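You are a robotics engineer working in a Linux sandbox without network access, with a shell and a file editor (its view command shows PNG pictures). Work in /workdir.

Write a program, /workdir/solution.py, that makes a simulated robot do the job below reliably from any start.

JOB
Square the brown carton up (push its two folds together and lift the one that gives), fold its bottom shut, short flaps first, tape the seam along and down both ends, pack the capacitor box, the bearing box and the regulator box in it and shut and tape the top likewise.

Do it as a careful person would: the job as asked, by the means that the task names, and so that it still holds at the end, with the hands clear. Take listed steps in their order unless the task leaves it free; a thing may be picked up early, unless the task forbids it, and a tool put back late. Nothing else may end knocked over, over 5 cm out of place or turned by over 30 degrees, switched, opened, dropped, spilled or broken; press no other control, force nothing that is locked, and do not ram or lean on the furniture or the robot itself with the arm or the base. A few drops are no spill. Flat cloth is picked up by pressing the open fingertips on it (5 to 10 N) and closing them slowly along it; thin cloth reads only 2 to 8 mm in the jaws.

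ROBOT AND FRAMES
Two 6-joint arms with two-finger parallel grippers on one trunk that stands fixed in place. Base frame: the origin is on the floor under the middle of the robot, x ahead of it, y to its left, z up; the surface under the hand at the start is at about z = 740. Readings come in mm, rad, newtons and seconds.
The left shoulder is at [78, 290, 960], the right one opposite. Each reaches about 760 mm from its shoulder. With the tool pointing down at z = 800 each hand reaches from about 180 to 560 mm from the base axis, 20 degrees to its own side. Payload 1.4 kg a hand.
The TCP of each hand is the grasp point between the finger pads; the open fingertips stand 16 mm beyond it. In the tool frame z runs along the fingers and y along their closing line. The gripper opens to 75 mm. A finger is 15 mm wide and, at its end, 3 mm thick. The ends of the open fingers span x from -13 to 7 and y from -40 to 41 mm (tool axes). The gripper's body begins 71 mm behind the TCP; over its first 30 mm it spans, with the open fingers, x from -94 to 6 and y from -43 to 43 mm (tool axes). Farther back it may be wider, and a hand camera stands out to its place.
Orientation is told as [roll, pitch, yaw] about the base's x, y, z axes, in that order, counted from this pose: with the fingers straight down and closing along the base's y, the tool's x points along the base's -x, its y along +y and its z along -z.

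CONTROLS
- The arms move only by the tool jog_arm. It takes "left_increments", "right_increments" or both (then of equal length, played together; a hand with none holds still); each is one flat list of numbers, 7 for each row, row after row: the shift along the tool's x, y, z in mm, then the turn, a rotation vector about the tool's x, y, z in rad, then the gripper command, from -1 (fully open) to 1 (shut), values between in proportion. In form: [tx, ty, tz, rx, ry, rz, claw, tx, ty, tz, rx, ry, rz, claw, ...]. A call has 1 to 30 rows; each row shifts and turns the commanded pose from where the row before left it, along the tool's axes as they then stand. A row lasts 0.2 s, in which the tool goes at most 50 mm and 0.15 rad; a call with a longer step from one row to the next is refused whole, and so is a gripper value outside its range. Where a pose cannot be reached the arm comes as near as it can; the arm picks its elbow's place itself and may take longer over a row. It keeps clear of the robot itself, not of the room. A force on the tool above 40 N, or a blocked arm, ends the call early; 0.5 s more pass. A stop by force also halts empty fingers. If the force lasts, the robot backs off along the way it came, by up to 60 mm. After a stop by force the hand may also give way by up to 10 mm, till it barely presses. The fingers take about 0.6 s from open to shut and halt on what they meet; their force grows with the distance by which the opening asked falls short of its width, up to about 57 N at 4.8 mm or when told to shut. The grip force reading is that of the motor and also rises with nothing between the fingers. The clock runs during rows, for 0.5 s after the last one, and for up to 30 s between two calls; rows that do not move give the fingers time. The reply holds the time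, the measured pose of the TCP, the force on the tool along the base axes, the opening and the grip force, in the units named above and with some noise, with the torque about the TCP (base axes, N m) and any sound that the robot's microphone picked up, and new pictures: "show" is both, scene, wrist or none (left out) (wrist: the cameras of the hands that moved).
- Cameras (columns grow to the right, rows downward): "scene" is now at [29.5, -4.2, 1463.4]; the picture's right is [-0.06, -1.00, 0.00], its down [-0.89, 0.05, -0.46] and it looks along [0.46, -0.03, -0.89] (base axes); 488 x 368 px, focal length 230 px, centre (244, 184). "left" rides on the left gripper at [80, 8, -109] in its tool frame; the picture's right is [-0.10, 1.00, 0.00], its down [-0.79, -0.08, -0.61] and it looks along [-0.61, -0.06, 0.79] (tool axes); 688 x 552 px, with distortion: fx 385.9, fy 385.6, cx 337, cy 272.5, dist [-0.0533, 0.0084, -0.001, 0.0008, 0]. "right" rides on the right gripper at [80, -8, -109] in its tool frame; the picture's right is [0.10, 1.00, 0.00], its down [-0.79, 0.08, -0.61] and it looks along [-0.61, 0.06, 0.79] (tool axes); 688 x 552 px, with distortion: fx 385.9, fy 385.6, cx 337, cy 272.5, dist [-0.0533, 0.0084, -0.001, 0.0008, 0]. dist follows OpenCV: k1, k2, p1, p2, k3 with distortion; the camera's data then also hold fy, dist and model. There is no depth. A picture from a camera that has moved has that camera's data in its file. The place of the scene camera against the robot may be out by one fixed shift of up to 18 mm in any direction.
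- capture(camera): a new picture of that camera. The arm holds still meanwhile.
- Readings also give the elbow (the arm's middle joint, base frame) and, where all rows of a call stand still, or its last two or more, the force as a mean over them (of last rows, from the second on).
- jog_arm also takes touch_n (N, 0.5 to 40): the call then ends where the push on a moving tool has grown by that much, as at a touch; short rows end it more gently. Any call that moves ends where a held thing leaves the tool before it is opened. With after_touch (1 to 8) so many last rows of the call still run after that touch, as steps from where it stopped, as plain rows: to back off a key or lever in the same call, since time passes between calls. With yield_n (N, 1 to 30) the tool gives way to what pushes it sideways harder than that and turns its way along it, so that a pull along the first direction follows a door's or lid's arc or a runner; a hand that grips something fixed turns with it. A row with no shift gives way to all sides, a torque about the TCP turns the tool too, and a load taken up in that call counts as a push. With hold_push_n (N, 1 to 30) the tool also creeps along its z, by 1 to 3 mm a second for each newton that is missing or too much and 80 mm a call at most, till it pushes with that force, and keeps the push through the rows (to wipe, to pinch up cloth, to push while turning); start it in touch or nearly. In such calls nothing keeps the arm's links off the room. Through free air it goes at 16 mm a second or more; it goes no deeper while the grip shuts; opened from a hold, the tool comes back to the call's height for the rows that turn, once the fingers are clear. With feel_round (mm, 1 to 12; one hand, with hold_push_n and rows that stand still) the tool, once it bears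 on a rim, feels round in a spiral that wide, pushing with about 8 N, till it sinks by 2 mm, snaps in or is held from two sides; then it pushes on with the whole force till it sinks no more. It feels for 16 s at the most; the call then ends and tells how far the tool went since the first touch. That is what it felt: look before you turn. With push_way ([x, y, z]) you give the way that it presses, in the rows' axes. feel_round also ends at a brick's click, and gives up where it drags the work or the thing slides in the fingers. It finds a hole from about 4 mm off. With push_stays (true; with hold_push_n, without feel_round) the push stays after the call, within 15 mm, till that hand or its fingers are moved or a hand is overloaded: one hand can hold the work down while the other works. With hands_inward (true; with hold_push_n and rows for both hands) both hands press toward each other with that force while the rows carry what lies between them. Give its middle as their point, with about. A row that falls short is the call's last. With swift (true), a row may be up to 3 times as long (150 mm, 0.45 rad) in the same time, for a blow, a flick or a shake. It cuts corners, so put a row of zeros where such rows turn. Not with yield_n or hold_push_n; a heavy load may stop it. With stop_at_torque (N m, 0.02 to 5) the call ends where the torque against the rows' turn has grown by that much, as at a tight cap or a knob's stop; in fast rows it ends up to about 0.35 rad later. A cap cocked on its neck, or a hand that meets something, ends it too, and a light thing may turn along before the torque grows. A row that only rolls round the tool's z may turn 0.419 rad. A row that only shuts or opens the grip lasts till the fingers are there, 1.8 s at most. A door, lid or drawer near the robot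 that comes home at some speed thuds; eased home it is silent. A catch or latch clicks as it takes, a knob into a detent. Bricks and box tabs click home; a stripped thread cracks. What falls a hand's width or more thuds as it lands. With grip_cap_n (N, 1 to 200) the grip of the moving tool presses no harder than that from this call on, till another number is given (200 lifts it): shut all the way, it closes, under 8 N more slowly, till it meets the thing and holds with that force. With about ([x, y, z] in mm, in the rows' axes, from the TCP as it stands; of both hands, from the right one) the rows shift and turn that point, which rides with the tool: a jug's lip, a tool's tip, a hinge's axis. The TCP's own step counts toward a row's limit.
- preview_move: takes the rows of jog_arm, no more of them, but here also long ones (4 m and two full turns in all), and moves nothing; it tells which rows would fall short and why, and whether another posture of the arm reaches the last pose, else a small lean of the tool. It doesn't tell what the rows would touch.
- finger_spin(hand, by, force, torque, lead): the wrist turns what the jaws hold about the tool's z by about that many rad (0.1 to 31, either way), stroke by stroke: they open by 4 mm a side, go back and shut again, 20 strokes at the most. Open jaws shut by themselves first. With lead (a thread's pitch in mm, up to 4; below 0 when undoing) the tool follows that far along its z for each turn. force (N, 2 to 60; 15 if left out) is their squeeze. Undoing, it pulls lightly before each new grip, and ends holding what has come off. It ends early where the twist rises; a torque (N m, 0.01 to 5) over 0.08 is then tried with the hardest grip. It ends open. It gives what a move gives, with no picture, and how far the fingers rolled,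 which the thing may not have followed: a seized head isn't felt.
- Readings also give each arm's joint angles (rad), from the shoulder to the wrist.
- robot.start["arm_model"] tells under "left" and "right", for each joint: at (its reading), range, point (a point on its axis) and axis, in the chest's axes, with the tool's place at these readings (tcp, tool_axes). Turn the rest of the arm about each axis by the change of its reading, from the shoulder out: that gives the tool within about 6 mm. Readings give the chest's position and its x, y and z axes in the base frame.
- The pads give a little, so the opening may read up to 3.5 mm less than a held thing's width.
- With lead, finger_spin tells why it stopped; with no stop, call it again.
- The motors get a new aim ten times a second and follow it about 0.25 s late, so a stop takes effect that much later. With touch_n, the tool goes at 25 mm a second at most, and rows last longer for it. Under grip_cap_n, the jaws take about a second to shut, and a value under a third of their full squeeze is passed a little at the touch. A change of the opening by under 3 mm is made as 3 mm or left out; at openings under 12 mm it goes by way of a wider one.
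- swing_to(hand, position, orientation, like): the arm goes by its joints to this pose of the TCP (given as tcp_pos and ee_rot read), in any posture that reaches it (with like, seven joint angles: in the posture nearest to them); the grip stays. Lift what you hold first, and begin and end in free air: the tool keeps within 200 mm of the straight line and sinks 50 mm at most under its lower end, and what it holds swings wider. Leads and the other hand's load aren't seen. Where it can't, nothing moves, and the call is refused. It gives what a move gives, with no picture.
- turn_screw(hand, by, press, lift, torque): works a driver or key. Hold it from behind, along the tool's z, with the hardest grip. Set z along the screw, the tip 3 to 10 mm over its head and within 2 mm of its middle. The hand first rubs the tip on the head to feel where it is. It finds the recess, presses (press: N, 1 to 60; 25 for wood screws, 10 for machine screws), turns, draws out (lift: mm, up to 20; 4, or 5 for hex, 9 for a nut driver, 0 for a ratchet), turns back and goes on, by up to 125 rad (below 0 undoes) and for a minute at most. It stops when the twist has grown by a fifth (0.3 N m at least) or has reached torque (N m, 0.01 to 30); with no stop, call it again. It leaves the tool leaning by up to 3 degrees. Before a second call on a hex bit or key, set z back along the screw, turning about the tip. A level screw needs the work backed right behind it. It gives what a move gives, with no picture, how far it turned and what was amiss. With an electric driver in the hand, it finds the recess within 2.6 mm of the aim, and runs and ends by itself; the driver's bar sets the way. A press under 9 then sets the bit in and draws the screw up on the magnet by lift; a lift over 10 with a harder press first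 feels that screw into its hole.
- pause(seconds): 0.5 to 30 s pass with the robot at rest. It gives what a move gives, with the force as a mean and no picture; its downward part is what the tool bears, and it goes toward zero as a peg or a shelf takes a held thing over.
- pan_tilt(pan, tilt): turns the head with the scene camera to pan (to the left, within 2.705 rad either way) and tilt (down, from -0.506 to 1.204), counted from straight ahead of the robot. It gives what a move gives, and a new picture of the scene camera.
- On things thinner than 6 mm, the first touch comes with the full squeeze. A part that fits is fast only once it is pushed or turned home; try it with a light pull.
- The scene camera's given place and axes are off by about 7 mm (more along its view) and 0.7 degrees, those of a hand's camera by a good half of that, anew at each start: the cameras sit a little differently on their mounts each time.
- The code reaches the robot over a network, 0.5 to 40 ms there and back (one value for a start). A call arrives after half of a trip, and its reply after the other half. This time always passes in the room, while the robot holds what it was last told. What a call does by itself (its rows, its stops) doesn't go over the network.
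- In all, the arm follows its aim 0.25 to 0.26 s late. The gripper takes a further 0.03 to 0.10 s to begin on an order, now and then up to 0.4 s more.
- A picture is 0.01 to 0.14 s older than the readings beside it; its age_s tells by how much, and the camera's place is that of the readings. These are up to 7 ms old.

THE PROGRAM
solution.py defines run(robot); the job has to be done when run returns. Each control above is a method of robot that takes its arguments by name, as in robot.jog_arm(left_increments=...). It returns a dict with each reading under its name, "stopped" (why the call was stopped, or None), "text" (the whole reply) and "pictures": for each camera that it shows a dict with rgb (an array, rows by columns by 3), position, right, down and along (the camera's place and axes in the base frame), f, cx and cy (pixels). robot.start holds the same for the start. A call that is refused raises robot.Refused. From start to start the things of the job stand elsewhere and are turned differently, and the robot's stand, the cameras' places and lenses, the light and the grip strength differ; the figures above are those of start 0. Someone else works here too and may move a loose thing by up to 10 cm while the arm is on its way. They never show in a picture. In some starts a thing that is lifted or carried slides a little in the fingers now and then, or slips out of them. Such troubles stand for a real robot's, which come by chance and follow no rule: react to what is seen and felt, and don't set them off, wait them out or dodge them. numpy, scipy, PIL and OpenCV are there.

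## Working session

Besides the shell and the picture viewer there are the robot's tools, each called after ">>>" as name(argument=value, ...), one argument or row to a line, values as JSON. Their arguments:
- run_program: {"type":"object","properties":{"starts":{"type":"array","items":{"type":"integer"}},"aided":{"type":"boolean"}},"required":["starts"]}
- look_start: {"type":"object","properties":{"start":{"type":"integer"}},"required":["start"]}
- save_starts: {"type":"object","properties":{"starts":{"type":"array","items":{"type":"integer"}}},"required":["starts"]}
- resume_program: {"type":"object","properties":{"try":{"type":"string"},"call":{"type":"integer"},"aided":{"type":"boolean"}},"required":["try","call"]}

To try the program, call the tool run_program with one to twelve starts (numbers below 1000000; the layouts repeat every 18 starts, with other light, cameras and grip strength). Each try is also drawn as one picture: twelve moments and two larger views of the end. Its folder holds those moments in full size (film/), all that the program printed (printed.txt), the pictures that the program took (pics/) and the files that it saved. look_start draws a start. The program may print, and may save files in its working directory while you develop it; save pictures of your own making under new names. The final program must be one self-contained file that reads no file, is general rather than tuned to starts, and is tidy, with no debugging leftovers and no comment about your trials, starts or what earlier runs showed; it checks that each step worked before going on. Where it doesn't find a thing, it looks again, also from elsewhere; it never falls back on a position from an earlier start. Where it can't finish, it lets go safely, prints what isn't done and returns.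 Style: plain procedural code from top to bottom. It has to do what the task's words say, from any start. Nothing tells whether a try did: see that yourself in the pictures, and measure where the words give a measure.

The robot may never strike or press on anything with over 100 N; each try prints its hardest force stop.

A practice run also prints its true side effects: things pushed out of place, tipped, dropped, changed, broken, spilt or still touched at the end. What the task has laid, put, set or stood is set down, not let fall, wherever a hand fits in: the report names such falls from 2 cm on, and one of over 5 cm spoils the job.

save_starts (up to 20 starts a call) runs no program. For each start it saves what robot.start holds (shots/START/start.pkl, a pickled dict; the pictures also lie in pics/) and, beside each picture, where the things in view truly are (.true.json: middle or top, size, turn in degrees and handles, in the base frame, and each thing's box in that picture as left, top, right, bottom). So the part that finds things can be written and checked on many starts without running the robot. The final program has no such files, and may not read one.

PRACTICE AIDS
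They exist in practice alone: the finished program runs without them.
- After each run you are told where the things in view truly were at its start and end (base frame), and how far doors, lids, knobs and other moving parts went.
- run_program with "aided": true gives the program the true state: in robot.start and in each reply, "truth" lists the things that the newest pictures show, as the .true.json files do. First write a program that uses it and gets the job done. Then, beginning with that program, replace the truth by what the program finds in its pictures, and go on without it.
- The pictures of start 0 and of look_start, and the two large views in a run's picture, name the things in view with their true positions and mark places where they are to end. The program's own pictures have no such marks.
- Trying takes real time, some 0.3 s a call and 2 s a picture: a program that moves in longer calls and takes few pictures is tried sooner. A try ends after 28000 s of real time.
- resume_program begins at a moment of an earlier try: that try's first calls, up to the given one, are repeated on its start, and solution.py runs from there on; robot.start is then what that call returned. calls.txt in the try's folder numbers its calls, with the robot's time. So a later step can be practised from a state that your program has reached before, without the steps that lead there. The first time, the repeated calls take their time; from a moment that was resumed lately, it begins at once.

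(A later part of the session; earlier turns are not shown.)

>>> run_program(
  starts=[20,23,26,29,32,35,21,25],
  aided=true,
)

```text
start 20: the program ran to its end; ended at 13 s after 12 calls; force stops 0; side effects: none; picture: runs/072_start20/film.png
truly, at the start (base frame, mm): brown carton middle [472.0, -201.0, 742.0], turned -88.0 degrees; capacitor box middle [511.0, -22.0, 758.0], turned 82.0 degrees; brown carton inside top [428.0, -202.0, 818.0], turned -88.0 degrees; bearing box middle [266.0, 55.0, 754.0], turned 83.0 degrees; regulator box middle [365.0, -45.0, 762.0], turned -175.0 degrees; brown carton back bottom flap middle [388.0, -353.0, 751.0], turned to 0.0 degrees (shut 90.0, open 0.0); brown carton front bottom flap middle [384.0, -203.0, 742.0], turned to 0.0 degrees (shut 90.0, open 0.0); brown carton left bottom flap middle [387.0, -168.0, 748.0], turned to 0.0 degrees (shut 90.0, open 0.0); brown carton back wall middle [476.0, -351.0, 751.0], turned to 178.0 degrees (shut 90.0, open 0.0); brown carton left wall middle [471.0, -166.0, 748.0], turned to 2.0 degrees (shut 90.0, open 0.0); brown carton back top flap middle [565.0, -348.0, 751.0], turned to 0.0 degrees (shut 90.0, open 0.0); brown carton left top flap middle [556.0, -163.0, 748.0], turned to 0.0 degrees (shut 90.0, open 0.0); brown carton front top flap middle [561.0, -198.0, 742.0], turned to 0.0 degrees (shut 90.0, open 0.0); red tape gun middle [415.0, -621.0, 769.0], turned 24.0 degrees
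truly, at the end (base frame, mm): capacitor box middle [511.0, -22.0, 758.0], turned 82.0 degrees; brown carton inside top [428.0, -202.0, 818.0], turned -88.0 degrees; bearing box middle [266.0, 55.0, 754.0], turned 83.0 degrees; regulator box middle [365.0, -45.0, 762.0], turned -175.0 degrees; red tape gun middle [415.0, -621.0, 769.0], turned 24.0 degrees; brown carton back bottom flap middle [388.0, -353.0, 751.0], turned to 0.0 degrees (shut 90.0, open 0.0); brown carton back wall middle [476.0, -351.0, 751.0], turned to 178.0 degrees (shut 90.0, open 0.0)
truly, parts that move: brown carton back bottom flap turns from 90 (shut) to 0 (open) degrees: 0 at the start, 0 to 0 on the way, 0 at the end; brown carton front bottom flap turns from 90 (shut) to 0 (open) degrees: 0 at the start, 0 to 0 on the way, 0 at the end; brown carton left bottom flap turns from 90 (shut) to 0 (open) degrees: 0 at the start, 0 to 0 on the way, 0 at the end; brown carton back wall turns from 90 (shut) to 0 (open) degrees: 178 at the start, 178 to 178 on the way, 178 at the end; brown carton left wall turns from 90 (shut) to 0 (open) degrees: 2 at the start, 2 to 2 on the way, 2 at the end; brown carton back top flap turns from 90 (shut) to 0 (open) degrees: 0 at the start, 0 to 0 on the way, 0 at the end; brown carton left top flap turns from 90 (shut) to 0 (open) degrees: 0 at the start, 0 to 0 on the way, 0 at the end; brown carton front top flap turns from 90 (shut) to 0 (open) degrees: 0 at the start, 0 to 0 on the way, 0 at the end

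start 23: the program ran to its end; ended at 15 s after 12 calls; force stops 0; side effects: none; picture: runs/072_start23/film.png
truly, at the start (base frame, mm): brown carton middle [459.0, -12.0, 742.0], turned -102.0 degrees; capacitor box middle [323.0, 314.0, 758.0], turned -18.0 degrees; brown carton inside top [415.0, -3.0, 818.0], turned -102.0 degrees; bearing box middle [310.0, 151.0, 754.0], turned 96.0 degrees; regulator box middle [514.0, 247.0, 762.0], turned 131.0 degrees; brown carton back bottom flap middle [342.0, -141.0, 751.0], turned to 0.0 degrees (shut 90.0, open 0.0); brown carton front bottom flap middle [372.0, 5.0, 742.0], turned to 0.0 degrees (shut 90.0, open 0.0); brown carton left bottom flap middle [383.0, 39.0, 748.0], turned to 0.0 degrees (shut 90.0, open 0.0); brown carton back wall middle [429.0, -159.0, 751.0], turned to 178.0 degrees (shut 90.0, open 0.0); brown carton left wall middle [466.0, 22.0, 748.0], turned to 2.0 degrees (shut 90.0, open 0.0); brown carton back top flap middle [516.0, -177.0, 751.0], turned to 0.0 degrees (shut 90.0, open 0.0); brown carton front top flap middle [546.0, -30.0, 742.0], turned to 0.0 degrees (shut 90.0, open 0.0); brown carton left top flap middle [549.0, 5.0, 748.0], turned to 0.0 degrees (shut 90.0, open 0.0)
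truly, at the end (base frame, mm): brown carton middle [459.0, -12.0, 742.0], turned -102.0 degrees; capacitor box middle [323.0, 314.0, 758.0], turned -18.0 degrees; brown carton inside top [415.0, -3.0, 818.0], turned -102.0 degrees; bearing box middle [310.0, 151.0, 754.0], turned 96.0 degrees; regulator box middle [514.0, 247.0, 762.0], turned 131.0 degrees; red tape gun middle [511.0, -462.0, 769.0], turned 13.0 degrees; brown carton left bottom flap middle [383.0, 39.0, 748.0], turned to 0.0 degrees (shut 90.0, open 0.0)
truly, parts that move: brown carton back bottom flap turns from 90 (shut) to 0 (open) degrees: 0 at the start, 0 to 0 on the way, 0 at the end; brown carton front bottom flap turns from 90 (shut) to 0 (open) degrees: 0 at the start, 0 to 0 on the way, 0 at the end; brown carton left bottom flap turns from 90 (shut) to 0 (open) degrees: 0 at the start, 0 to 0 on the way, 0 at the end; brown carton back wall turns from 90 (shut) to 0 (open) degrees: 178 at the start, 178 to 178 on the way, 178 at the end; brown carton left wall turns from 90 (shut) to 0 (open) degrees: 2 at the start, 2 to 2 on the way, 2 at the end; brown carton back top flap turns from 90 (shut) to 0 (open) degrees: 0 at the start, 0 to 0 on the way, 0 at the end; brown carton front top flap turns from 90 (shut) to 0 (open) degrees: 0 at the start, 0 to 0 on the way, 0 at the end; brown carton left top flap turns from 90 (shut) to 0 (open) degrees: 0 at the start, 0 to 0 on the way, 0 at the end

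start 26: the program ran to its end; ended at 13 s after 12 calls; force stops 0; side effects: none; picture: runs/072_start26/film.png
truly, at the start (base frame, mm): brown carton middle [539.0, -193.0, 742.0], turned -103.0 degrees; capacitor box middle [351.0, -29.0, 758.0], turned 142.0 degrees; brown carton inside top [496.0, -183.0, 818.0], turned -103.0 degrees; bearing box middle [372.0, 69.0, 754.0], turned 58.0 degrees; regulator box middle [542.0, 102.0, 762.0], turned -100.0 degrees; brown carton back bottom flap middle [418.0, -319.0, 751.0], turned to 0.0 degrees (shut 90.0, open 0.0); brown carton right bottom flap middle [414.0, -354.0, 744.0], turned to -0.0 degrees (shut 90.0, open 0.0); brown carton front bottom flap middle [453.0, -173.0, 742.0], turned to 0.0 degrees (shut 90.0, open 0.0); brown carton left bottom flap middle [464.0, -140.0, 748.0], turned to 0.0 degrees (shut 90.0, open 0.0); brown carton back wall middle [505.0, -339.0, 751.0], turned to 178.0 degrees (shut 90.0, open 0.0); brown carton left wall middle [547.0, -159.0, 748.0], turned to 2.0 degrees (shut 90.0, open 0.0); brown carton back top flap middle [591.0, -360.0, 751.0], turned to 0.0 degrees (shut 90.0, open 0.0); brown carton front top flap middle [626.0, -214.0, 742.0], turned to 0.0 degrees (shut 90.0, open 0.0); brown carton left top flap middle [630.0, -179.0, 748.0], turned to 0.0 degrees (shut 90.0, open 0.0)
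truly, at the end (base frame, mm): capacitor box middle [351.0, -29.0, 758.0], turned 142.0 degrees; brown carton inside top [496.0, -183.0, 818.0], turned -103.0 degrees; bearing box middle [372.0, 69.0, 754.0], turned 58.0 degrees; regulator box middle [542.0, 102.0, 762.0], turned -100.0 degrees; brown carton right bottom flap middle [414.0, -354.0, 744.0], turned to -0.0 degrees (shut 90.0, open 0.0); brown carton back bottom flap middle [418.0, -319.0, 751.0], turned to 0.0 degrees (shut 90.0, open 0.0); brown carton right wall middle [497.0, -374.0, 744.0], turned to 2.0 degrees (shut 90.0, open 0.0); brown carton back wall middle [505.0, -339.0, 751.0], turned to 178.0 degrees (shut 90.0, open 0.0); red tape gun middle [542.0, -645.0, 769.0], turned 31.0 degrees
truly, parts that move: brown carton back bottom flap turns from 90 (shut) to 0 (open) degrees: 0 at the start, 0 to 0 on the way, 0 at the end; brown carton right bottom flap turns from 90 (shut) to 0 (open) degrees: -0 at the start, -0 to -0 on the way, -0 at the end; brown carton front bottom flap turns from 90 (shut) to 0 (open) degrees: 0 at the start, 0 to 0 on the way, 0 at the end; brown carton left bottom flap turns from 90 (shut) to 0 (open) degrees: 0 at the start, 0 to 0 on the way, 0 at the end; brown carton back wall turns from 90 (shut) to 0 (open) degrees: 178 at the start, 178 to 178 on the way, 178 at the end; brown carton left wall turns from 90 (shut) to 0 (open) degrees: 2 at the start, 2 to 2 on the way, 2 at the end; brown carton back top flap turns from 90 (shut) to 0 (open) degrees: 0 at the start, 0 to 0 on the way, 0 at the end; brown carton front top flap turns from 90 (shut) to 0 (open) degrees: 0 at the start, 0 to 0 on the way, 0 at the end

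start 29: the program ran to its end; ended at 14 s after 12 calls; force stops 0; side effects: none; picture: runs/072_start29/film.png
truly, at the start (base frame, mm): brown carton middle [340.0, -143.0, 742.0], turned -88.0 degrees; capacitor box middle [232.0, 101.0, 758.0], turned -39.0 degrees; brown carton inside top [296.0, -145.0, 818.0], turned -88.0 degrees; bearing box middle [504.0, 117.0, 754.0], turned 130.0 degrees; regulator box middle [437.0, 233.0, 762.0], turned -48.0 degrees; brown carton left wall middle [339.0, -108.0, 748.0], turned to 2.0 degrees (shut 90.0, open 0.0); brown carton left top flap middle [423.0, -105.0, 748.0], turned to 0.0 degrees (shut 90.0, open 0.0); brown carton front top flap middle [429.0, -140.0, 742.0], turned to 0.0 degrees (shut 90.0, open 0.0); brown carton left bottom flap middle [254.0, -112.0, 748.0], turned to 0.0 degrees (shut 90.0, open 0.0); brown carton front bottom flap middle [251.0, -147.0, 742.0], turned to 0.0 degrees (shut 90.0, open 0.0); brown carton back wall middle [346.0, -293.0, 751.0], turned to 178.0 degrees (shut 90.0, open 0.0); brown carton back top flap middle [435.0, -289.0, 751.0], turned to 0.0 degrees (shut 90.0, open 0.0); brown carton back bottom flap middle [258.0, -297.0, 751.0], turned to 0.0 degrees (shut 90.0, open 0.0); carton leaflet middle [710.0, -177.0, 873.0], turned -77.0 degrees; red tape gun middle [367.0, -548.0, 769.0], turned 3.0 degrees
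truly, at the end (base frame, mm): capacitor box middle [232.0, 101.0, 758.0], turned -39.0 degrees; brown carton inside top [296.0, -145.0, 818.0], turned -88.0 degrees; bearing box middle [504.0, 117.0, 754.0], turned 130.0 degrees; regulator box middle [437.0, 233.0, 762.0], turned -48.0 degrees; red tape gun middle [367.0, -548.0, 769.0], turned 3.0 degrees; brown carton back bottom flap middle [258.0, -297.0, 751.0], turned to 0.0 degrees (shut 90.0, open 0.0); brown carton back wall middle [346.0, -293.0, 751.0], turned to 178.0 degrees (shut 90.0, open 0.0); brown carton right top flap middle [433.0, -325.0, 744.0], turned to -0.0 degrees (shut 90.0, open 0.0); brown carton back top flap middle [435.0, -289.0, 751.0], turned to 0.0 degrees (shut 90.0, open 0.0)
truly, parts that move: brown carton left wall turns from 90 (shut) to 0 (open) degrees: 2 at the start, 2 to 2 on the way, 2 at the end; brown carton left top flap turns from 90 (shut) to 0 (open) degrees: 0 at the start, 0 to 0 on the way, 0 at the end; brown carton front top flap turns from 90 (shut) to 0 (open) degrees: 0 at the start, 0 to 0 on the way, 0 at the end; brown carton left bottom flap turns from 90 (shut) to 0 (open) degrees: 0 at the start, 0 to 0 on the way, 0 at the end; brown carton front bottom flap turns from 90 (shut) to 0 (open) degrees: 0 at the start, 0 to 0 on the way, 0 at the end; brown carton back wall turns from 90 (shut) to 0 (open) degrees: 178 at the start, 178 to 178 on the way, 178 at the end; brown carton back top flap turns from 90 (shut) to 0 (open) degrees: 0 at the start, 0 to 0 on the way, 0 at the end; brown carton back bottom flap turns from 90 (shut) to 0 (open) degrees: 0 at the start, 0 to 0 on the way, 0 at the end

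start 32: the program ran to its end; ended at 13 s after 12 calls; force stops 0; side effects: none; picture: runs/072_start32/film.png
truly, at the start (base frame, mm): brown carton middle [417.0, -188.0, 742.0], turned -61.0 degrees; capacitor box middle [414.0, 105.0, 758.0], turned -90.0 degrees; brown carton inside top [378.0, -210.0, 818.0], turned -61.0 degrees; bearing box middle [513.0, 166.0, 754.0], turned 126.0 degrees; regulator box middle [618.0, -21.0, 762.0], turned -139.0 degrees; brown carton left bottom flap middle [325.0, -199.0, 748.0], turned to 0.0 degrees (shut 90.0, open 0.0); brown carton front bottom flap middle [339.0, -231.0, 742.0], turned to 0.0 degrees (shut 90.0, open 0.0); brown carton left wall middle [400.0, -158.0, 748.0], turned to 2.0 degrees (shut 90.0, open 0.0); brown carton left top flap middle [474.0, -116.0, 748.0], turned to 0.0 degrees (shut 90.0, open 0.0); brown carton front top flap middle [495.0, -145.0, 742.0], turned to 0.0 degrees (shut 90.0, open 0.0); brown carton back bottom flap middle [412.0, -362.0, 751.0], turned to 0.0 degrees (shut 90.0, open 0.0); brown carton back wall middle [489.0, -319.0, 751.0], turned to 178.0 degrees (shut 90.0, open 0.0); brown carton back top flap middle [567.0, -276.0, 751.0], turned to 0.0 degrees (shut 90.0, open 0.0)
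truly, at the end (base frame, mm): capacitor box middle [414.0, 105.0, 758.0], turned -90.0 degrees; brown carton inside top [378.0, -210.0, 818.0], turned -61.0 degrees; bearing box middle [513.0, 166.0, 754.0], turned 126.0 degrees; regulator box middle [618.0, -21.0, 762.0], turned -139.0 degrees; brown carton back bottom flap middle [412.0, -362.0, 751.0], turned to 0.0 degrees (shut 90.0, open 0.0); brown carton right bottom flap middle [432.0, -391.0, 744.0], turned to -0.0 degrees (shut 90.0, open 0.0); red tape gun middle [466.0, -621.0, 769.0], turned 2.0 degrees; brown carton front bottom flap middle [339.0, -231.0, 742.0], turned to 0.0 degrees (shut 90.0, open 0.0); brown carton left bottom flap middle [325.0, -199.0, 748.0], turned to 0.0 degrees (shut 90.0, open 0.0); brown carton back wall middle [489.0, -319.0, 751.0], turned to 178.0 degrees (shut 90.0, open 0.0)
truly, parts that move: brown carton left bottom flap turns from 90 (shut) to 0 (open) degrees: 0 at the start, 0 to 0 on the way, 0 at the end; brown carton front bottom flap turns from 90 (shut) to 0 (open) degrees: 0 at the start, 0 to 0 on the way, 0 at the end; brown carton left wall turns from 90 (shut) to 0 (open) degrees: 2 at the start, 2 to 2 on the way, 2 at the end; brown carton left top flap turns from 90 (shut) to 0 (open) degrees: 0 at the start, 0 to 0 on the way, 0 at the end; brown carton front top flap turns from 90 (shut) to 0 (open) degrees: 0 at the start, 0 to 0 on the way, 0 at the end; brown carton back bottom flap turns from 90 (shut) to 0 (open) degrees: 0 at the start, 0 to 0 on the way, 0 at the end; brown carton back wall turns from 90 (shut) to 0 (open) degrees: 178 at the start, 178 to 178 on the way, 178 at the end; brown carton back top flap turns from 90 (shut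) to 0 (open) degrees: 0 at the start, 0 to 0 on the way, 0 at the end

start 35: the program ran to its end; ended at 14 s after 12 calls; force stops 0; side effects: none; picture: runs/072_start35/film.png
truly, at the start (base frame, mm): brown carton middle [290.0, -25.0, 742.0], turned -90.0 degrees; capacitor box middle [392.0, 158.0, 758.0], turned -68.0 degrees; brown carton inside top [245.0, -25.0, 818.0], turned -90.0 degrees; bearing box middle [414.0, 297.0, 754.0], turned 44.0 degrees; regulator box middle [501.0, 176.0, 762.0], turned 169.0 degrees; brown carton left wall middle [290.0, 10.0, 748.0], turned to 2.0 degrees (shut 90.0, open 0.0); brown carton left bottom flap middle [205.0, 10.0, 748.0], turned to 0.0 degrees (shut 90.0, open 0.0); brown carton front bottom flap middle [201.0, -25.0, 742.0], turned to 0.0 degrees (shut 90.0, open 0.0); brown carton left top flap middle [375.0, 10.0, 748.0], turned to 0.0 degrees (shut 90.0, open 0.0); brown carton front top flap middle [379.0, -25.0, 742.0], turned to 0.0 degrees (shut 90.0, open 0.0); brown carton back wall middle [290.0, -175.0, 751.0], turned to 178.0 degrees (shut 90.0, open 0.0); brown carton back bottom flap middle [201.0, -175.0, 751.0], turned to 0.0 degrees (shut 90.0, open 0.0); brown carton back top flap middle [379.0, -175.0, 751.0], turned to 0.0 degrees (shut 90.0, open 0.0); carton leaflet middle [669.0, -100.0, 873.0], turned -90.0 degrees
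truly, at the end (base frame, mm): capacitor box middle [392.0, 158.0, 758.0], turned -68.0 degrees; brown carton inside top [245.0, -25.0, 818.0], turned -90.0 degrees; bearing box middle [414.0, 297.0, 754.0], turned 44.0 degrees; regulator box middle [501.0, 176.0, 762.0], turned 169.0 degrees; red tape gun middle [304.0, -466.0, 769.0], turned 10.0 degrees; brown carton back bottom flap middle [201.0, -175.0, 751.0], turned to 0.0 degrees (shut 90.0, open 0.0); brown carton back wall middle [290.0, -175.0, 751.0], turned to 178.0 degrees (shut 90.0, open 0.0)
truly, parts that move: brown carton left wall turns from 90 (shut) to 0 (open) degrees: 2 at the start, 2 to 2 on the way, 2 at the end; brown carton left bottom flap turns from 90 (shut) to 0 (open) degrees: 0 at the start, 0 to 0 on the way, 0 at the end; brown carton front bottom flap turns from 90 (shut) to 0 (open) degrees: 0 at the start, 0 to 0 on the way, 0 at the end; brown carton left top flap turns from 90 (shut) to 0 (open) degrees: 0 at the start, 0 to 0 on the way, 0 at the end; brown carton front top flap turns from 90 (shut) to 0 (open) degrees: 0 at the start, 0 to 0 on the way, 0 at the end; brown carton back wall turns from 90 (shut) to 0 (open) degrees: 178 at the start, 178 to 178 on the way, 178 at the end; brown carton back bottom flap turns from 90 (shut) to 0 (open) degrees: 0 at the start, 0 to 0 on the way, 0 at the end; brown carton back top flap turns from 90 (shut) to 0 (open) degrees: 0 at the start, 0 to 0 on the way, 0 at the end

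start 21: the program ran to its end; ended at 13 s after 12 calls; force stops 0; side effects: none; picture: runs/072_start21/film.png
truly, at the start (base frame, mm): brown carton middle [525.0, -205.0, 742.0], turned -103.0 degrees; capacitor box middle [516.0, -5.0, 758.0], turned 11.0 degrees; brown carton inside top [482.0, -195.0, 818.0], turned -103.0 degrees; bearing box middle [303.0, -87.0, 754.0], turned 14.0 degrees; regulator box middle [454.0, 195.0, 762.0], turned -26.0 degrees; brown carton back bottom flap middle [405.0, -331.0, 751.0], turned to 0.0 degrees (shut 90.0, open 0.0); brown carton front bottom flap middle [439.0, -185.0, 742.0], turned to 0.0 degrees (shut 90.0, open 0.0); brown carton left bottom flap middle [451.0, -152.0, 748.0], turned to 0.0 degrees (shut 90.0, open 0.0); brown carton back wall middle [491.0, -351.0, 751.0], turned to 178.0 degrees (shut 90.0, open 0.0); brown carton left wall middle [533.0, -171.0, 748.0], turned to 2.0 degrees (shut 90.0, open 0.0); brown carton back top flap middle [578.0, -372.0, 751.0], turned to 0.0 degrees (shut 90.0, open 0.0); brown carton front top flap middle [612.0, -226.0, 742.0], turned to 0.0 degrees (shut 90.0, open 0.0); brown carton left top flap middle [616.0, -191.0, 748.0], turned to 0.0 degrees (shut 90.0, open 0.0)
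truly, at the end (base frame, mm): capacitor box middle [516.0, -5.0, 758.0], turned 11.0 degrees; brown carton inside top [482.0, -195.0, 818.0], turned -103.0 degrees; bearing box middle [303.0, -87.0, 754.0], turned 14.0 degrees; regulator box middle [454.0, 195.0, 762.0], turned -26.0 degrees; brown carton right bottom flap middle [400.0, -366.0, 744.0], turned to -0.0 degrees (shut 90.0, open 0.0); brown carton back bottom flap middle [405.0, -331.0, 751.0], turned to 0.0 degrees (shut 90.0, open 0.0); red tape gun middle [472.0, -609.0, 769.0], turned -7.0 degrees; brown carton right wall middle [483.0, -386.0, 744.0], turned to 2.0 degrees (shut 90.0, open 0.0); brown carton back wall middle [491.0, -351.0, 751.0], turned to 178.0 degrees (shut 90.0, open 0.0)
truly, parts that move: brown carton back bottom flap turns from 90 (shut) to 0 (open) degrees: 0 at the start, 0 to 0 on the way, 0 at the end; brown carton front bottom flap turns from 90 (shut) to 0 (open) degrees: 0 at the start, 0 to 0 on the way, 0 at the end; brown carton left bottom flap turns from 90 (shut) to 0 (open) degrees: 0 at the start, 0 to 0 on the way, 0 at the end; brown carton back wall turns from 90 (shut) to 0 (open) degrees: 178 at the start, 178 to 178 on the way, 178 at the end; brown carton left wall turns from 90 (shut) to 0 (open) degrees: 2 at the start, 2 to 2 on the way, 2 at the end; brown carton back top flap turns from 90 (shut) to 0 (open) degrees: 0 at the start, 0 to 0 on the way, 0 at the end; brown carton front top flap turns from 90 (shut) to 0 (open) degrees: 0 at the start, 0 to 0 on the way, 0 at the end; brown carton left top flap turns from 90 (shut) to 0 (open) degrees: 0 at the start, 0 to 0 on the way, 0 at the end

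start 25: the program ran to its end; ended at 13 s after 12 calls; force stops 0; side effects: none; picture: runs/072_start25/film.png
truly, at the start (base frame, mm): capacitor box middle [398.0, 137.0, 758.0], turned -139.0 degrees; brown carton inside top [296.0, -208.0, 818.0], turned -99.0 degrees; bearing box middle [274.0, 27.0, 754.0], turned -77.0 degrees; regulator box middle [506.0, 126.0, 762.0], turned 81.0 degrees; brown carton back top flap middle [404.0, -377.0, 751.0], turned to 0.0 degrees (shut 90.0, open 0.0); brown carton back wall middle [316.0, -363.0, 751.0], turned to 178.0 degrees (shut 90.0, open 0.0); brown carton front top flap middle [428.0, -229.0, 742.0], turned to 0.0 degrees (shut 90.0, open 0.0); brown carton left top flap middle [430.0, -194.0, 748.0], turned to 0.0 degrees (shut 90.0, open 0.0); brown carton left wall middle [346.0, -180.0, 748.0], turned to 2.0 degrees (shut 90.0, open 0.0); brown carton back bottom flap middle [228.0, -348.0, 751.0], turned to 0.0 degrees (shut 90.0, open 0.0); brown carton front bottom flap middle [253.0, -200.0, 742.0], turned to 0.0 degrees (shut 90.0, open 0.0); brown carton left bottom flap middle [262.0, -166.0, 748.0], turned to 0.0 degrees (shut 90.0, open 0.0); red tape gun middle [354.0, -616.0, 769.0], turned 10.0 degrees; carton leaflet middle [719.0, -250.0, 873.0], turned -90.0 degrees
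truly, at the end (base frame, mm): capacitor box middle [398.0, 137.0, 758.0], turned -139.0 degrees; brown carton inside top [296.0, -208.0, 818.0], turned -99.0 degrees; bearing box middle [274.0, 27.0, 754.0], turned -77.0 degrees; regulator box middle [506.0, 126.0, 762.0], turned 81.0 degrees; red tape gun middle [354.0, -616.0, 769.0], turned 10.0 degrees; brown carton back bottom flap middle [228.0, -348.0, 751.0], turned to 0.0 degrees (shut 90.0, open 0.0); brown carton back wall middle [316.0, -363.0, 751.0], turned to 178.0 degrees (shut 90.0, open 0.0); brown carton back top flap middle [404.0, -377.0, 751.0], turned to 0.0 degrees (shut 90.0, open 0.0); brown carton front bottom flap middle [253.0, -200.0, 742.0], turned to 0.0 degrees (shut 90.0, open 0.0); brown carton left bottom flap middle [262.0, -166.0, 748.0], turned to 0.0 degrees (shut 90.0, open 0.0); brown carton left wall middle [346.0, -180.0, 748.0], turned to 2.0 degrees (shut 90.0, open 0.0)
truly, parts that move: brown carton back top flap turns from 90 (shut) to 0 (open) degrees: 0 at the start, 0 to 0 on the way, 0 at the end; brown carton back wall turns from 90 (shut) to 0 (open) degrees: 178 at the start, 178 to 178 on the way, 178 at the end; brown carton front top flap turns from 90 (shut) to 0 (open) degrees: 0 at the start, 0 to 0 on the way, 0 at the end; brown carton left top flap turns from 90 (shut) to 0 (open) degrees: 0 at the start, 0 to 0 on the way, 0 at the end; brown carton left wall turns from 90 (shut) to 0 (open) degrees: 2 at the start, 2 to 2 on the way, 2 at the end; brown carton back bottom flap turns from 90 (shut) to 0 (open) degrees: 0 at the start, 0 to 0 on the way, 0 at the end; brown carton front bottom flap turns from 90 (shut) to 0 (open) degrees: 0 at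 the start, 0 to 0 on the way, 0 at the end; brown carton left bottom flap turns from 90 (shut) to 0 (open) degrees: 0 at the start, 0 to 0 on the way, 0 at the end
```

```bash
cd /workdir/src; ls -la; wc -l *.py; cat a_base.py
```

```text
total 108
drwxr-xr-x 2 agent agent  4096 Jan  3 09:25 .
drwxr-xr-x 9 agent agent  4096 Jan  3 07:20 ..
-rw-r--r-- 1 agent agent 11305 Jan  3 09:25 a_base.py
-rw-r--r-- 1 agent agent  8933 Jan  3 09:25 b_look.py
-rw-r--r-- 1 agent agent  1256 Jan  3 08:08 b_truth.py
-rw-r--r-- 1 agent agent 29054 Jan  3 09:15 c_job.py
-rw-r--r-- 1 agent agent  6449 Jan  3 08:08 devwrap.py
-rw-r--r-- 1 agent agent  4107 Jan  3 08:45 dry.py
-rwxr-xr-x 1 agent agent   361 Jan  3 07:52 mk
-rwxr-xr-x 1 agent agent   399 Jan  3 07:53 rel
-rwxr-xr-x 1 agent agent   502 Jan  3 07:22 sub
-rwxr-xr-x 1 agent agent   484 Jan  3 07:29 tr
-rw-r--r-- 1 agent agent   554 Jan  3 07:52 util.py
-rw-r--r-- 1 agent agent  1586 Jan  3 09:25 vt.py
  279 a_base.py
  168 b_look.py
   52 b_truth.py
  646 c_job.py
  150 devwrap.py
   58 dry.py
   10 util.py
   23 vt.py
 1386 total
"""Squares up a flat carton, shuts and tapes its bottom, packs three boxes and shuts and tapes its top.

Lengths are in mm, forces in N, moments in N m. A hand's pose is (fingertip position, tool axes).
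"""
import itertools
import re
from functools import partial

import cv2
import numpy as np
from scipy.optimize import least_squares, minimize
from scipy.spatial.transform import Rotation

X, Y, Z = np.eye(3)
rad = np.radians
TABLE = 740.0

SIDE = {"left": 1.0, "right": -1.0}
DOWN = np.diag([-1.0, 1.0, -1.0])
AHEAD = np.array([[0.0, 0, 1], [0, 1, 0], [-1, 0, 0]])
TIP = 16 * Z
JOINT_LOW = np.array([-2.583, -1.535, 0.035, -1.535, 0.035, -2.059])
JOINT_HIGH = np.array([3.019, 2.059, 3.054, 1.535, 3.106, 2.059])
JOINT_STIFFNESS = np.array([80.0, 80, 80, 10, 10, 10])

LENGTH, WIDTH, HEIGHT, FLAP, BOARD = 220.0, 150.0, 100.6, 76.8, 3.5
BOXES = {"capacitor box": (75, 36, 36), "regulator box": (70, 50, 45), "bearing box": (50, 40, 28)}
BOX_GRIP = 10
STOCK_EDGE = 262.0
HOLD_BACK, PUSH_RADIUS = 45.0, 62.0
FAR_CREASE_SITE = {"at": np.array([420, -190, TABLE]), "yaw": rad(-83)}
TAPE_SITE = {"at": np.array([404, -260, TABLE]), "yaw": rad(-55)}
PACK_YAW = rad(-72)

GUN_HALF, GUN_WEIGHT = 29.0, 5.5
GUN_REST = np.array([385, -540, TABLE + GUN_HALF]), rad(30)
ROLLER, GUN_BALANCE = np.array([141.5, -50.5, 0]), np.array([10.0, -10, -3])
GUN_GRASP = np.array([-42.0, -17, -20]), Rotation.from_euler("xy", (180, -20), degrees=True).as_matrix()

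# Hue, its spread and the least saturation, with the table taken as white.
COLOURS = {"card": (31, 11, 0.22), "tape": (29, 10, 0.54), "red": (2, 14, 0.42), "capacitor box": (50, 11, 0.36),
           "bearing box": (218, 25, 0.28), "regulator box": (137, 35, 0.2)}

state = {}


# ---------------------------------------------------------------- geometry

def vec(*values):
    return np.array(values, float)


def unit(v):
    return v / np.linalg.norm(v)


def turn(rotation_vector):
    return cv2.Rodrigues(np.asarray(rotation_vector, float))[0]


def turn_between(a, b):
    return Rotation.from_matrix(a.T @ b).as_rotvec()


def blend(a, b, degrees):
    """Direction a, turned toward the direction b that is square to it."""
    return a * np.cos(rad(degrees)) + b * np.sin(rad(degrees))


def axes(z, x):
    z = unit(z)
    x = unit(x - z * (z @ x))
    return np.column_stack([x, np.cross(z, x), z])


def shifted(pose, shift):
    return pose[0] + shift, pose[1]


def wrapped(angle, period=2 * np.pi):
    return (angle + period / 2) % period - period / 2


# ---------------------------------------------------------------- the arms

def arm_chain(hand, q):
    """Place and axes of each link from the shoulder out, and last those of the fingertip."""
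    side = SIDE[hand]
    turns = (-side * q[0] * Z, q[1] * Y, (q[2] - np.pi / 2) * Y, q[3] * Y,
             side * (q[4] - np.pi / 2) * Z, -side * q[5] * X)
    links = ((20, 0, 0), (0, 0, 264), (245, 0, 60), (74, 0, 0), (0, 0, 0), (182.3, 0, -44))
    p, R, chain = vec(60, 300 * side, 960), np.eye(3), []
    for joint, link in zip(turns, links):
        R = R @ turn(joint)
        chain.append((p, R))
        p = p + R @ link
    return chain + [(p, R @ AHEAD)]


def solve_arm(hand, pose):
    """Joint angles for a pose, and how far they are inside their ranges (below 0: out of reach)."""
    side = SIDE[hand]
    wrist = pose[0] - pose[1] @ (44, 0, 182.3) - (60, 300 * side, 960)
    azimuth = np.arctan2(wrist[1], wrist[0])
    M = turn(-azimuth * Z) @ pose[1] @ AHEAD.T
    yaw = np.arcsin(np.clip(M[1, 0], -1, 1))
    pitch = np.arctan2(-M[2, 0], M[0, 0])
    roll = np.arctan2(-M[1, 2], M[1, 1])
    out = np.hypot(wrist[0], wrist[1]) - 20 - 74 * np.cos(pitch)
    up = wrist[2] + 74 * np.sin(pitch)
    upper, fore, span = 264.0, np.hypot(245, 60), np.hypot(out, up)
    bend = np.arccos(np.clip((span ** 2 - upper ** 2 - fore ** 2) / (2 * upper * fore), -1, 1))
    shoulder = np.arctan2(out, up) - np.arctan2(fore * np.sin(bend), upper + fore * np.cos(bend))
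    elbow = bend + np.arctan2(60, 245)
    q = vec(-side * azimuth, shoulder, elbow, pitch - shoulder - elbow + np.pi / 2,
            np.pi / 2 + side * yaw, -side * roll)
    return q, min((q - JOINT_LOW).min(), (JOINT_HIGH - q).min(), (upper + fore - span) / 100)


def reachable(hand, pose, margin=0.08):
    return solve_arm(hand, pose)[1] > margin


def leaned_into_reach(hand, pose):
    """The pose with the tool leaned outward, or inward, as little as brings it within reach."""
    across = unit(np.cross(pose[0] - (60, 300 * SIDE[hand], 0), Z))
    for degrees in sorted(range(-60, 61, 2), key=abs):
        leaned = pose[0], turn(rad(degrees) * across) @ pose[1]
        if reachable(hand, leaned, 0.12):
            return leaned
    raise RuntimeError(f"the {hand} hand cannot reach {pose[0].round()}")


def loaded(hand, pose, force, at=None, moment=(0, 0, 0)):
    """The aim at which the soft joints hold the pose while exerting a force and a moment."""
    q = solve_arm(hand, pose)[0]
    at = pose[0] if at is None else at
    side = SIDE[hand]
    torques = [(R @ axis) @ (np.cross(at - p, force) / 1000 + moment)
               for (p, R), axis in zip(arm_chain(hand, q), (-side * Z, Y, Y, Y, side * Z, -side * X))]
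    return arm_chain(hand, q + torques / JOINT_STIFFNESS)[-1]


def hand_spheres(hand, pose, opening):
    """Rows of x, y, z and radius that fill the fingers, the gripper's body and its camera."""
    y = 8 * SIDE[hand]
    parts = [np.linspace((-44, 0, -182, 31), (-44, 0, -121, 31), 3),
             np.linspace((0, y, -131, 7), (75, y, -131, 7), 7), [(86, y, -133, 17)]]
    parts += [np.linspace((-79, row, -102, 16), (-9, row, -102, 16), 4) for row in (-28, 0, 28)]
    for finger, t in itertools.product((-1, 1), np.linspace(0, 1, 9)):
        r = 2 + 11 * t
        rest = finger * (opening / 2 + r), -2 - 75 * t, r
        parts.append(np.linspace((7 - r - 15 * t, *rest), (r - 13 - 65 * t, *rest), 4))
    spheres = np.vstack(parts)
    return np.c_[pose[0] + spheres[:, :3] @ pose[1].T, spheres[:, 3]]


def arm_spheres(hand, q, opening):
    _, (shoulder, _), (elbow, fore), (pitch, link), (wrist, _), _, pose = arm_chain(hand, q)
    knee = elbow + fore @ (50, 0, 58)
    links = ((shoulder, elbow, 42, 7), (elbow, knee, 50, 3), (knee, pitch, 38, 7),
             (pitch, wrist, 33, 3), (wrist, wrist + 60 * link[:, 2], 33, 3))
    return np.vstack([np.linspace((*a, r), (*b, r), n) for a, b, r, n in links]
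                     + [hand_spheres(hand, pose, opening)])


def gap_between(some, others):
    return (np.linalg.norm(some[:, None, :3] - others[:, :3], axis=2) - some[:, None, 3] - others[:, 3]).min()


# ---------------------------------------------------------------- moving

def ask(control, **arguments):
    reply = getattr(state["robot"], control)(**arguments)
    state["reading"].update({name: value for name, value in reply.items() if name != "pictures"})
    return reply


def pose_of(hand):
    reading = state["reading"]
    R = Rotation.from_euler("xyz", reading[hand + "_ee_rot"]).as_matrix() @ DOWN
    return reading[hand + "_tcp_pos"] + R @ TIP, R


def gap_of(hand):
    return state["reading"][hand + "_finger_gap"]



def cut_into_rows(paths, step, spin):
    """For each hand the pose at the end of each row; the hands pass their n-th poses together."""
    rows = {hand: [state["aim"][hand]] for hand in paths}
    for i in range(max(map(len, paths.values()))):
        legs = {}
        for hand, path in paths.items():
            (p, R), goal = rows[hand][-1], path[min(i, len(path) - 1)]
            legs[hand] = p, R, goal[0] - p, turn_between(R, goal[1])
        count = 1 + int(max(max(np.linalg.norm(way) / step, np.linalg.norm(twist) / spin)
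                            for _, _, way, twist in legs.values()))
        for hand, (p, R, way, twist) in legs.items():
            rows[hand] += [(p + way * t, R @ turn(twist * t)) for t in np.arange(1, count + 1) / count]
    return {hand: poses[1:] for hand, poses in rows.items()}


def increments(hand, poses):
    numbers = []
    for (p, R), (to, Q) in zip([state["aim"][hand]] + poses, poses):
        numbers += [*R.T @ (to - Q @ TIP - p + R @ TIP), *turn_between(R, Q), 1 - state["opening"][hand] / 37.5]
    return [float(number) for number in numbers]


def move(paths, step=45.0, spin=0.145, opening=None, **options):
    """Takes each named hand through its list of poses. Returns what was heard on the way."""
    if opening is not None:
        state["opening"].update(dict.fromkeys(paths, opening))
        state["holding"] -= set(paths)
    rows = cut_into_rows(paths, step, spin)
    heard = ""
    while any(rows.values()):
        reply = ask("jog_arm", **{hand + "_increments": increments(hand, rows[hand][:30]) for hand in rows}, **options)
        heard += " ".join(line for line in reply["text"].split("\n") if "heard" in line)
        trouble = reply["stopped"] or ("out of reach" if "out of reach" in reply["text"] else None)
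        for hand in rows:
            state["aim"][hand] = pose_of(hand) if trouble else rows[hand][:30][-1]
        require(not trouble or "left the tool" in trouble, f"a move was stopped ({trouble})")
        lost = {hand for hand in state["holding"] if gap_of(hand) < 1}
        state["holding"] -= lost
        require(not lost, "what was held slipped out of the fingers")
        done = int(re.search(r"row (\d+)", trouble)[1]) - 1 if trouble else 30
        rows = {hand: poses[done:] for hand, poses in rows.items()}
    return heard


def route(hand, *goals):
    """Poses through free air from the present aim by way of the goals, with all joints turning evenly."""
    path, q = [], solve_arm(hand, state["aim"][hand])[0]
    for goal in goals:
        end, margin = solve_arm(hand, goal)
        if margin < 0:
            raise RuntimeError(f"the {hand} hand cannot reach {goal[0].round()}")
        probe = [arm_chain(hand, angles)[-1] for angles in np.linspace(q, end, 9)]
        count = 1 + int(8 * max(max(np.linalg.norm(b[0] - a[0]) / 43, np.linalg.norm(turn_between(a[1], b[1])) / 0.139)
                                for a, b in zip(probe, probe[1:])))
        path += [arm_chain(hand, angles)[-1] for angles in np.linspace(q, end, count + 1)[1:]]
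        q = end
    return path


def settle(hand, pose, tolerance=2.5):
    """Makes up for the joints' friction until the hand reads the pose."""
    for _ in range(2):
        error = pose[0] - pose_of(hand)[0]
        if tolerance < np.linalg.norm(error) < 20:
            move({hand: [shifted(state["aim"][hand], error)]})


def grip(hand, opening, **options):
    move({hand: [state["aim"][hand]]}, opening=opening, **options)
    return gap_of(hand)


def take_hold(hand, thing, width, force=200):
    require(abs(grip(hand, 0, grip_cap_n=force) - width) < min(0.75 * width, 6), f"the {thing} was missed")
    state["holding"].add(hand)


def aside(hand):
    """A pose beside the work, out of the head camera's way."""
    swing = turn(rad(20 if hand == "left" else -55) * Z)
    return vec(60, 300 * SIDE[hand], 1000) + 275 * swing @ X, swing @ turn(-0.3 * Y) @ DOWN


def step_aside(*hands):
    move({hand: route(hand, aside(hand)) for hand in hands})


def require(condition, failure):
    if not condition:
        raise RuntimeError(failure)
```

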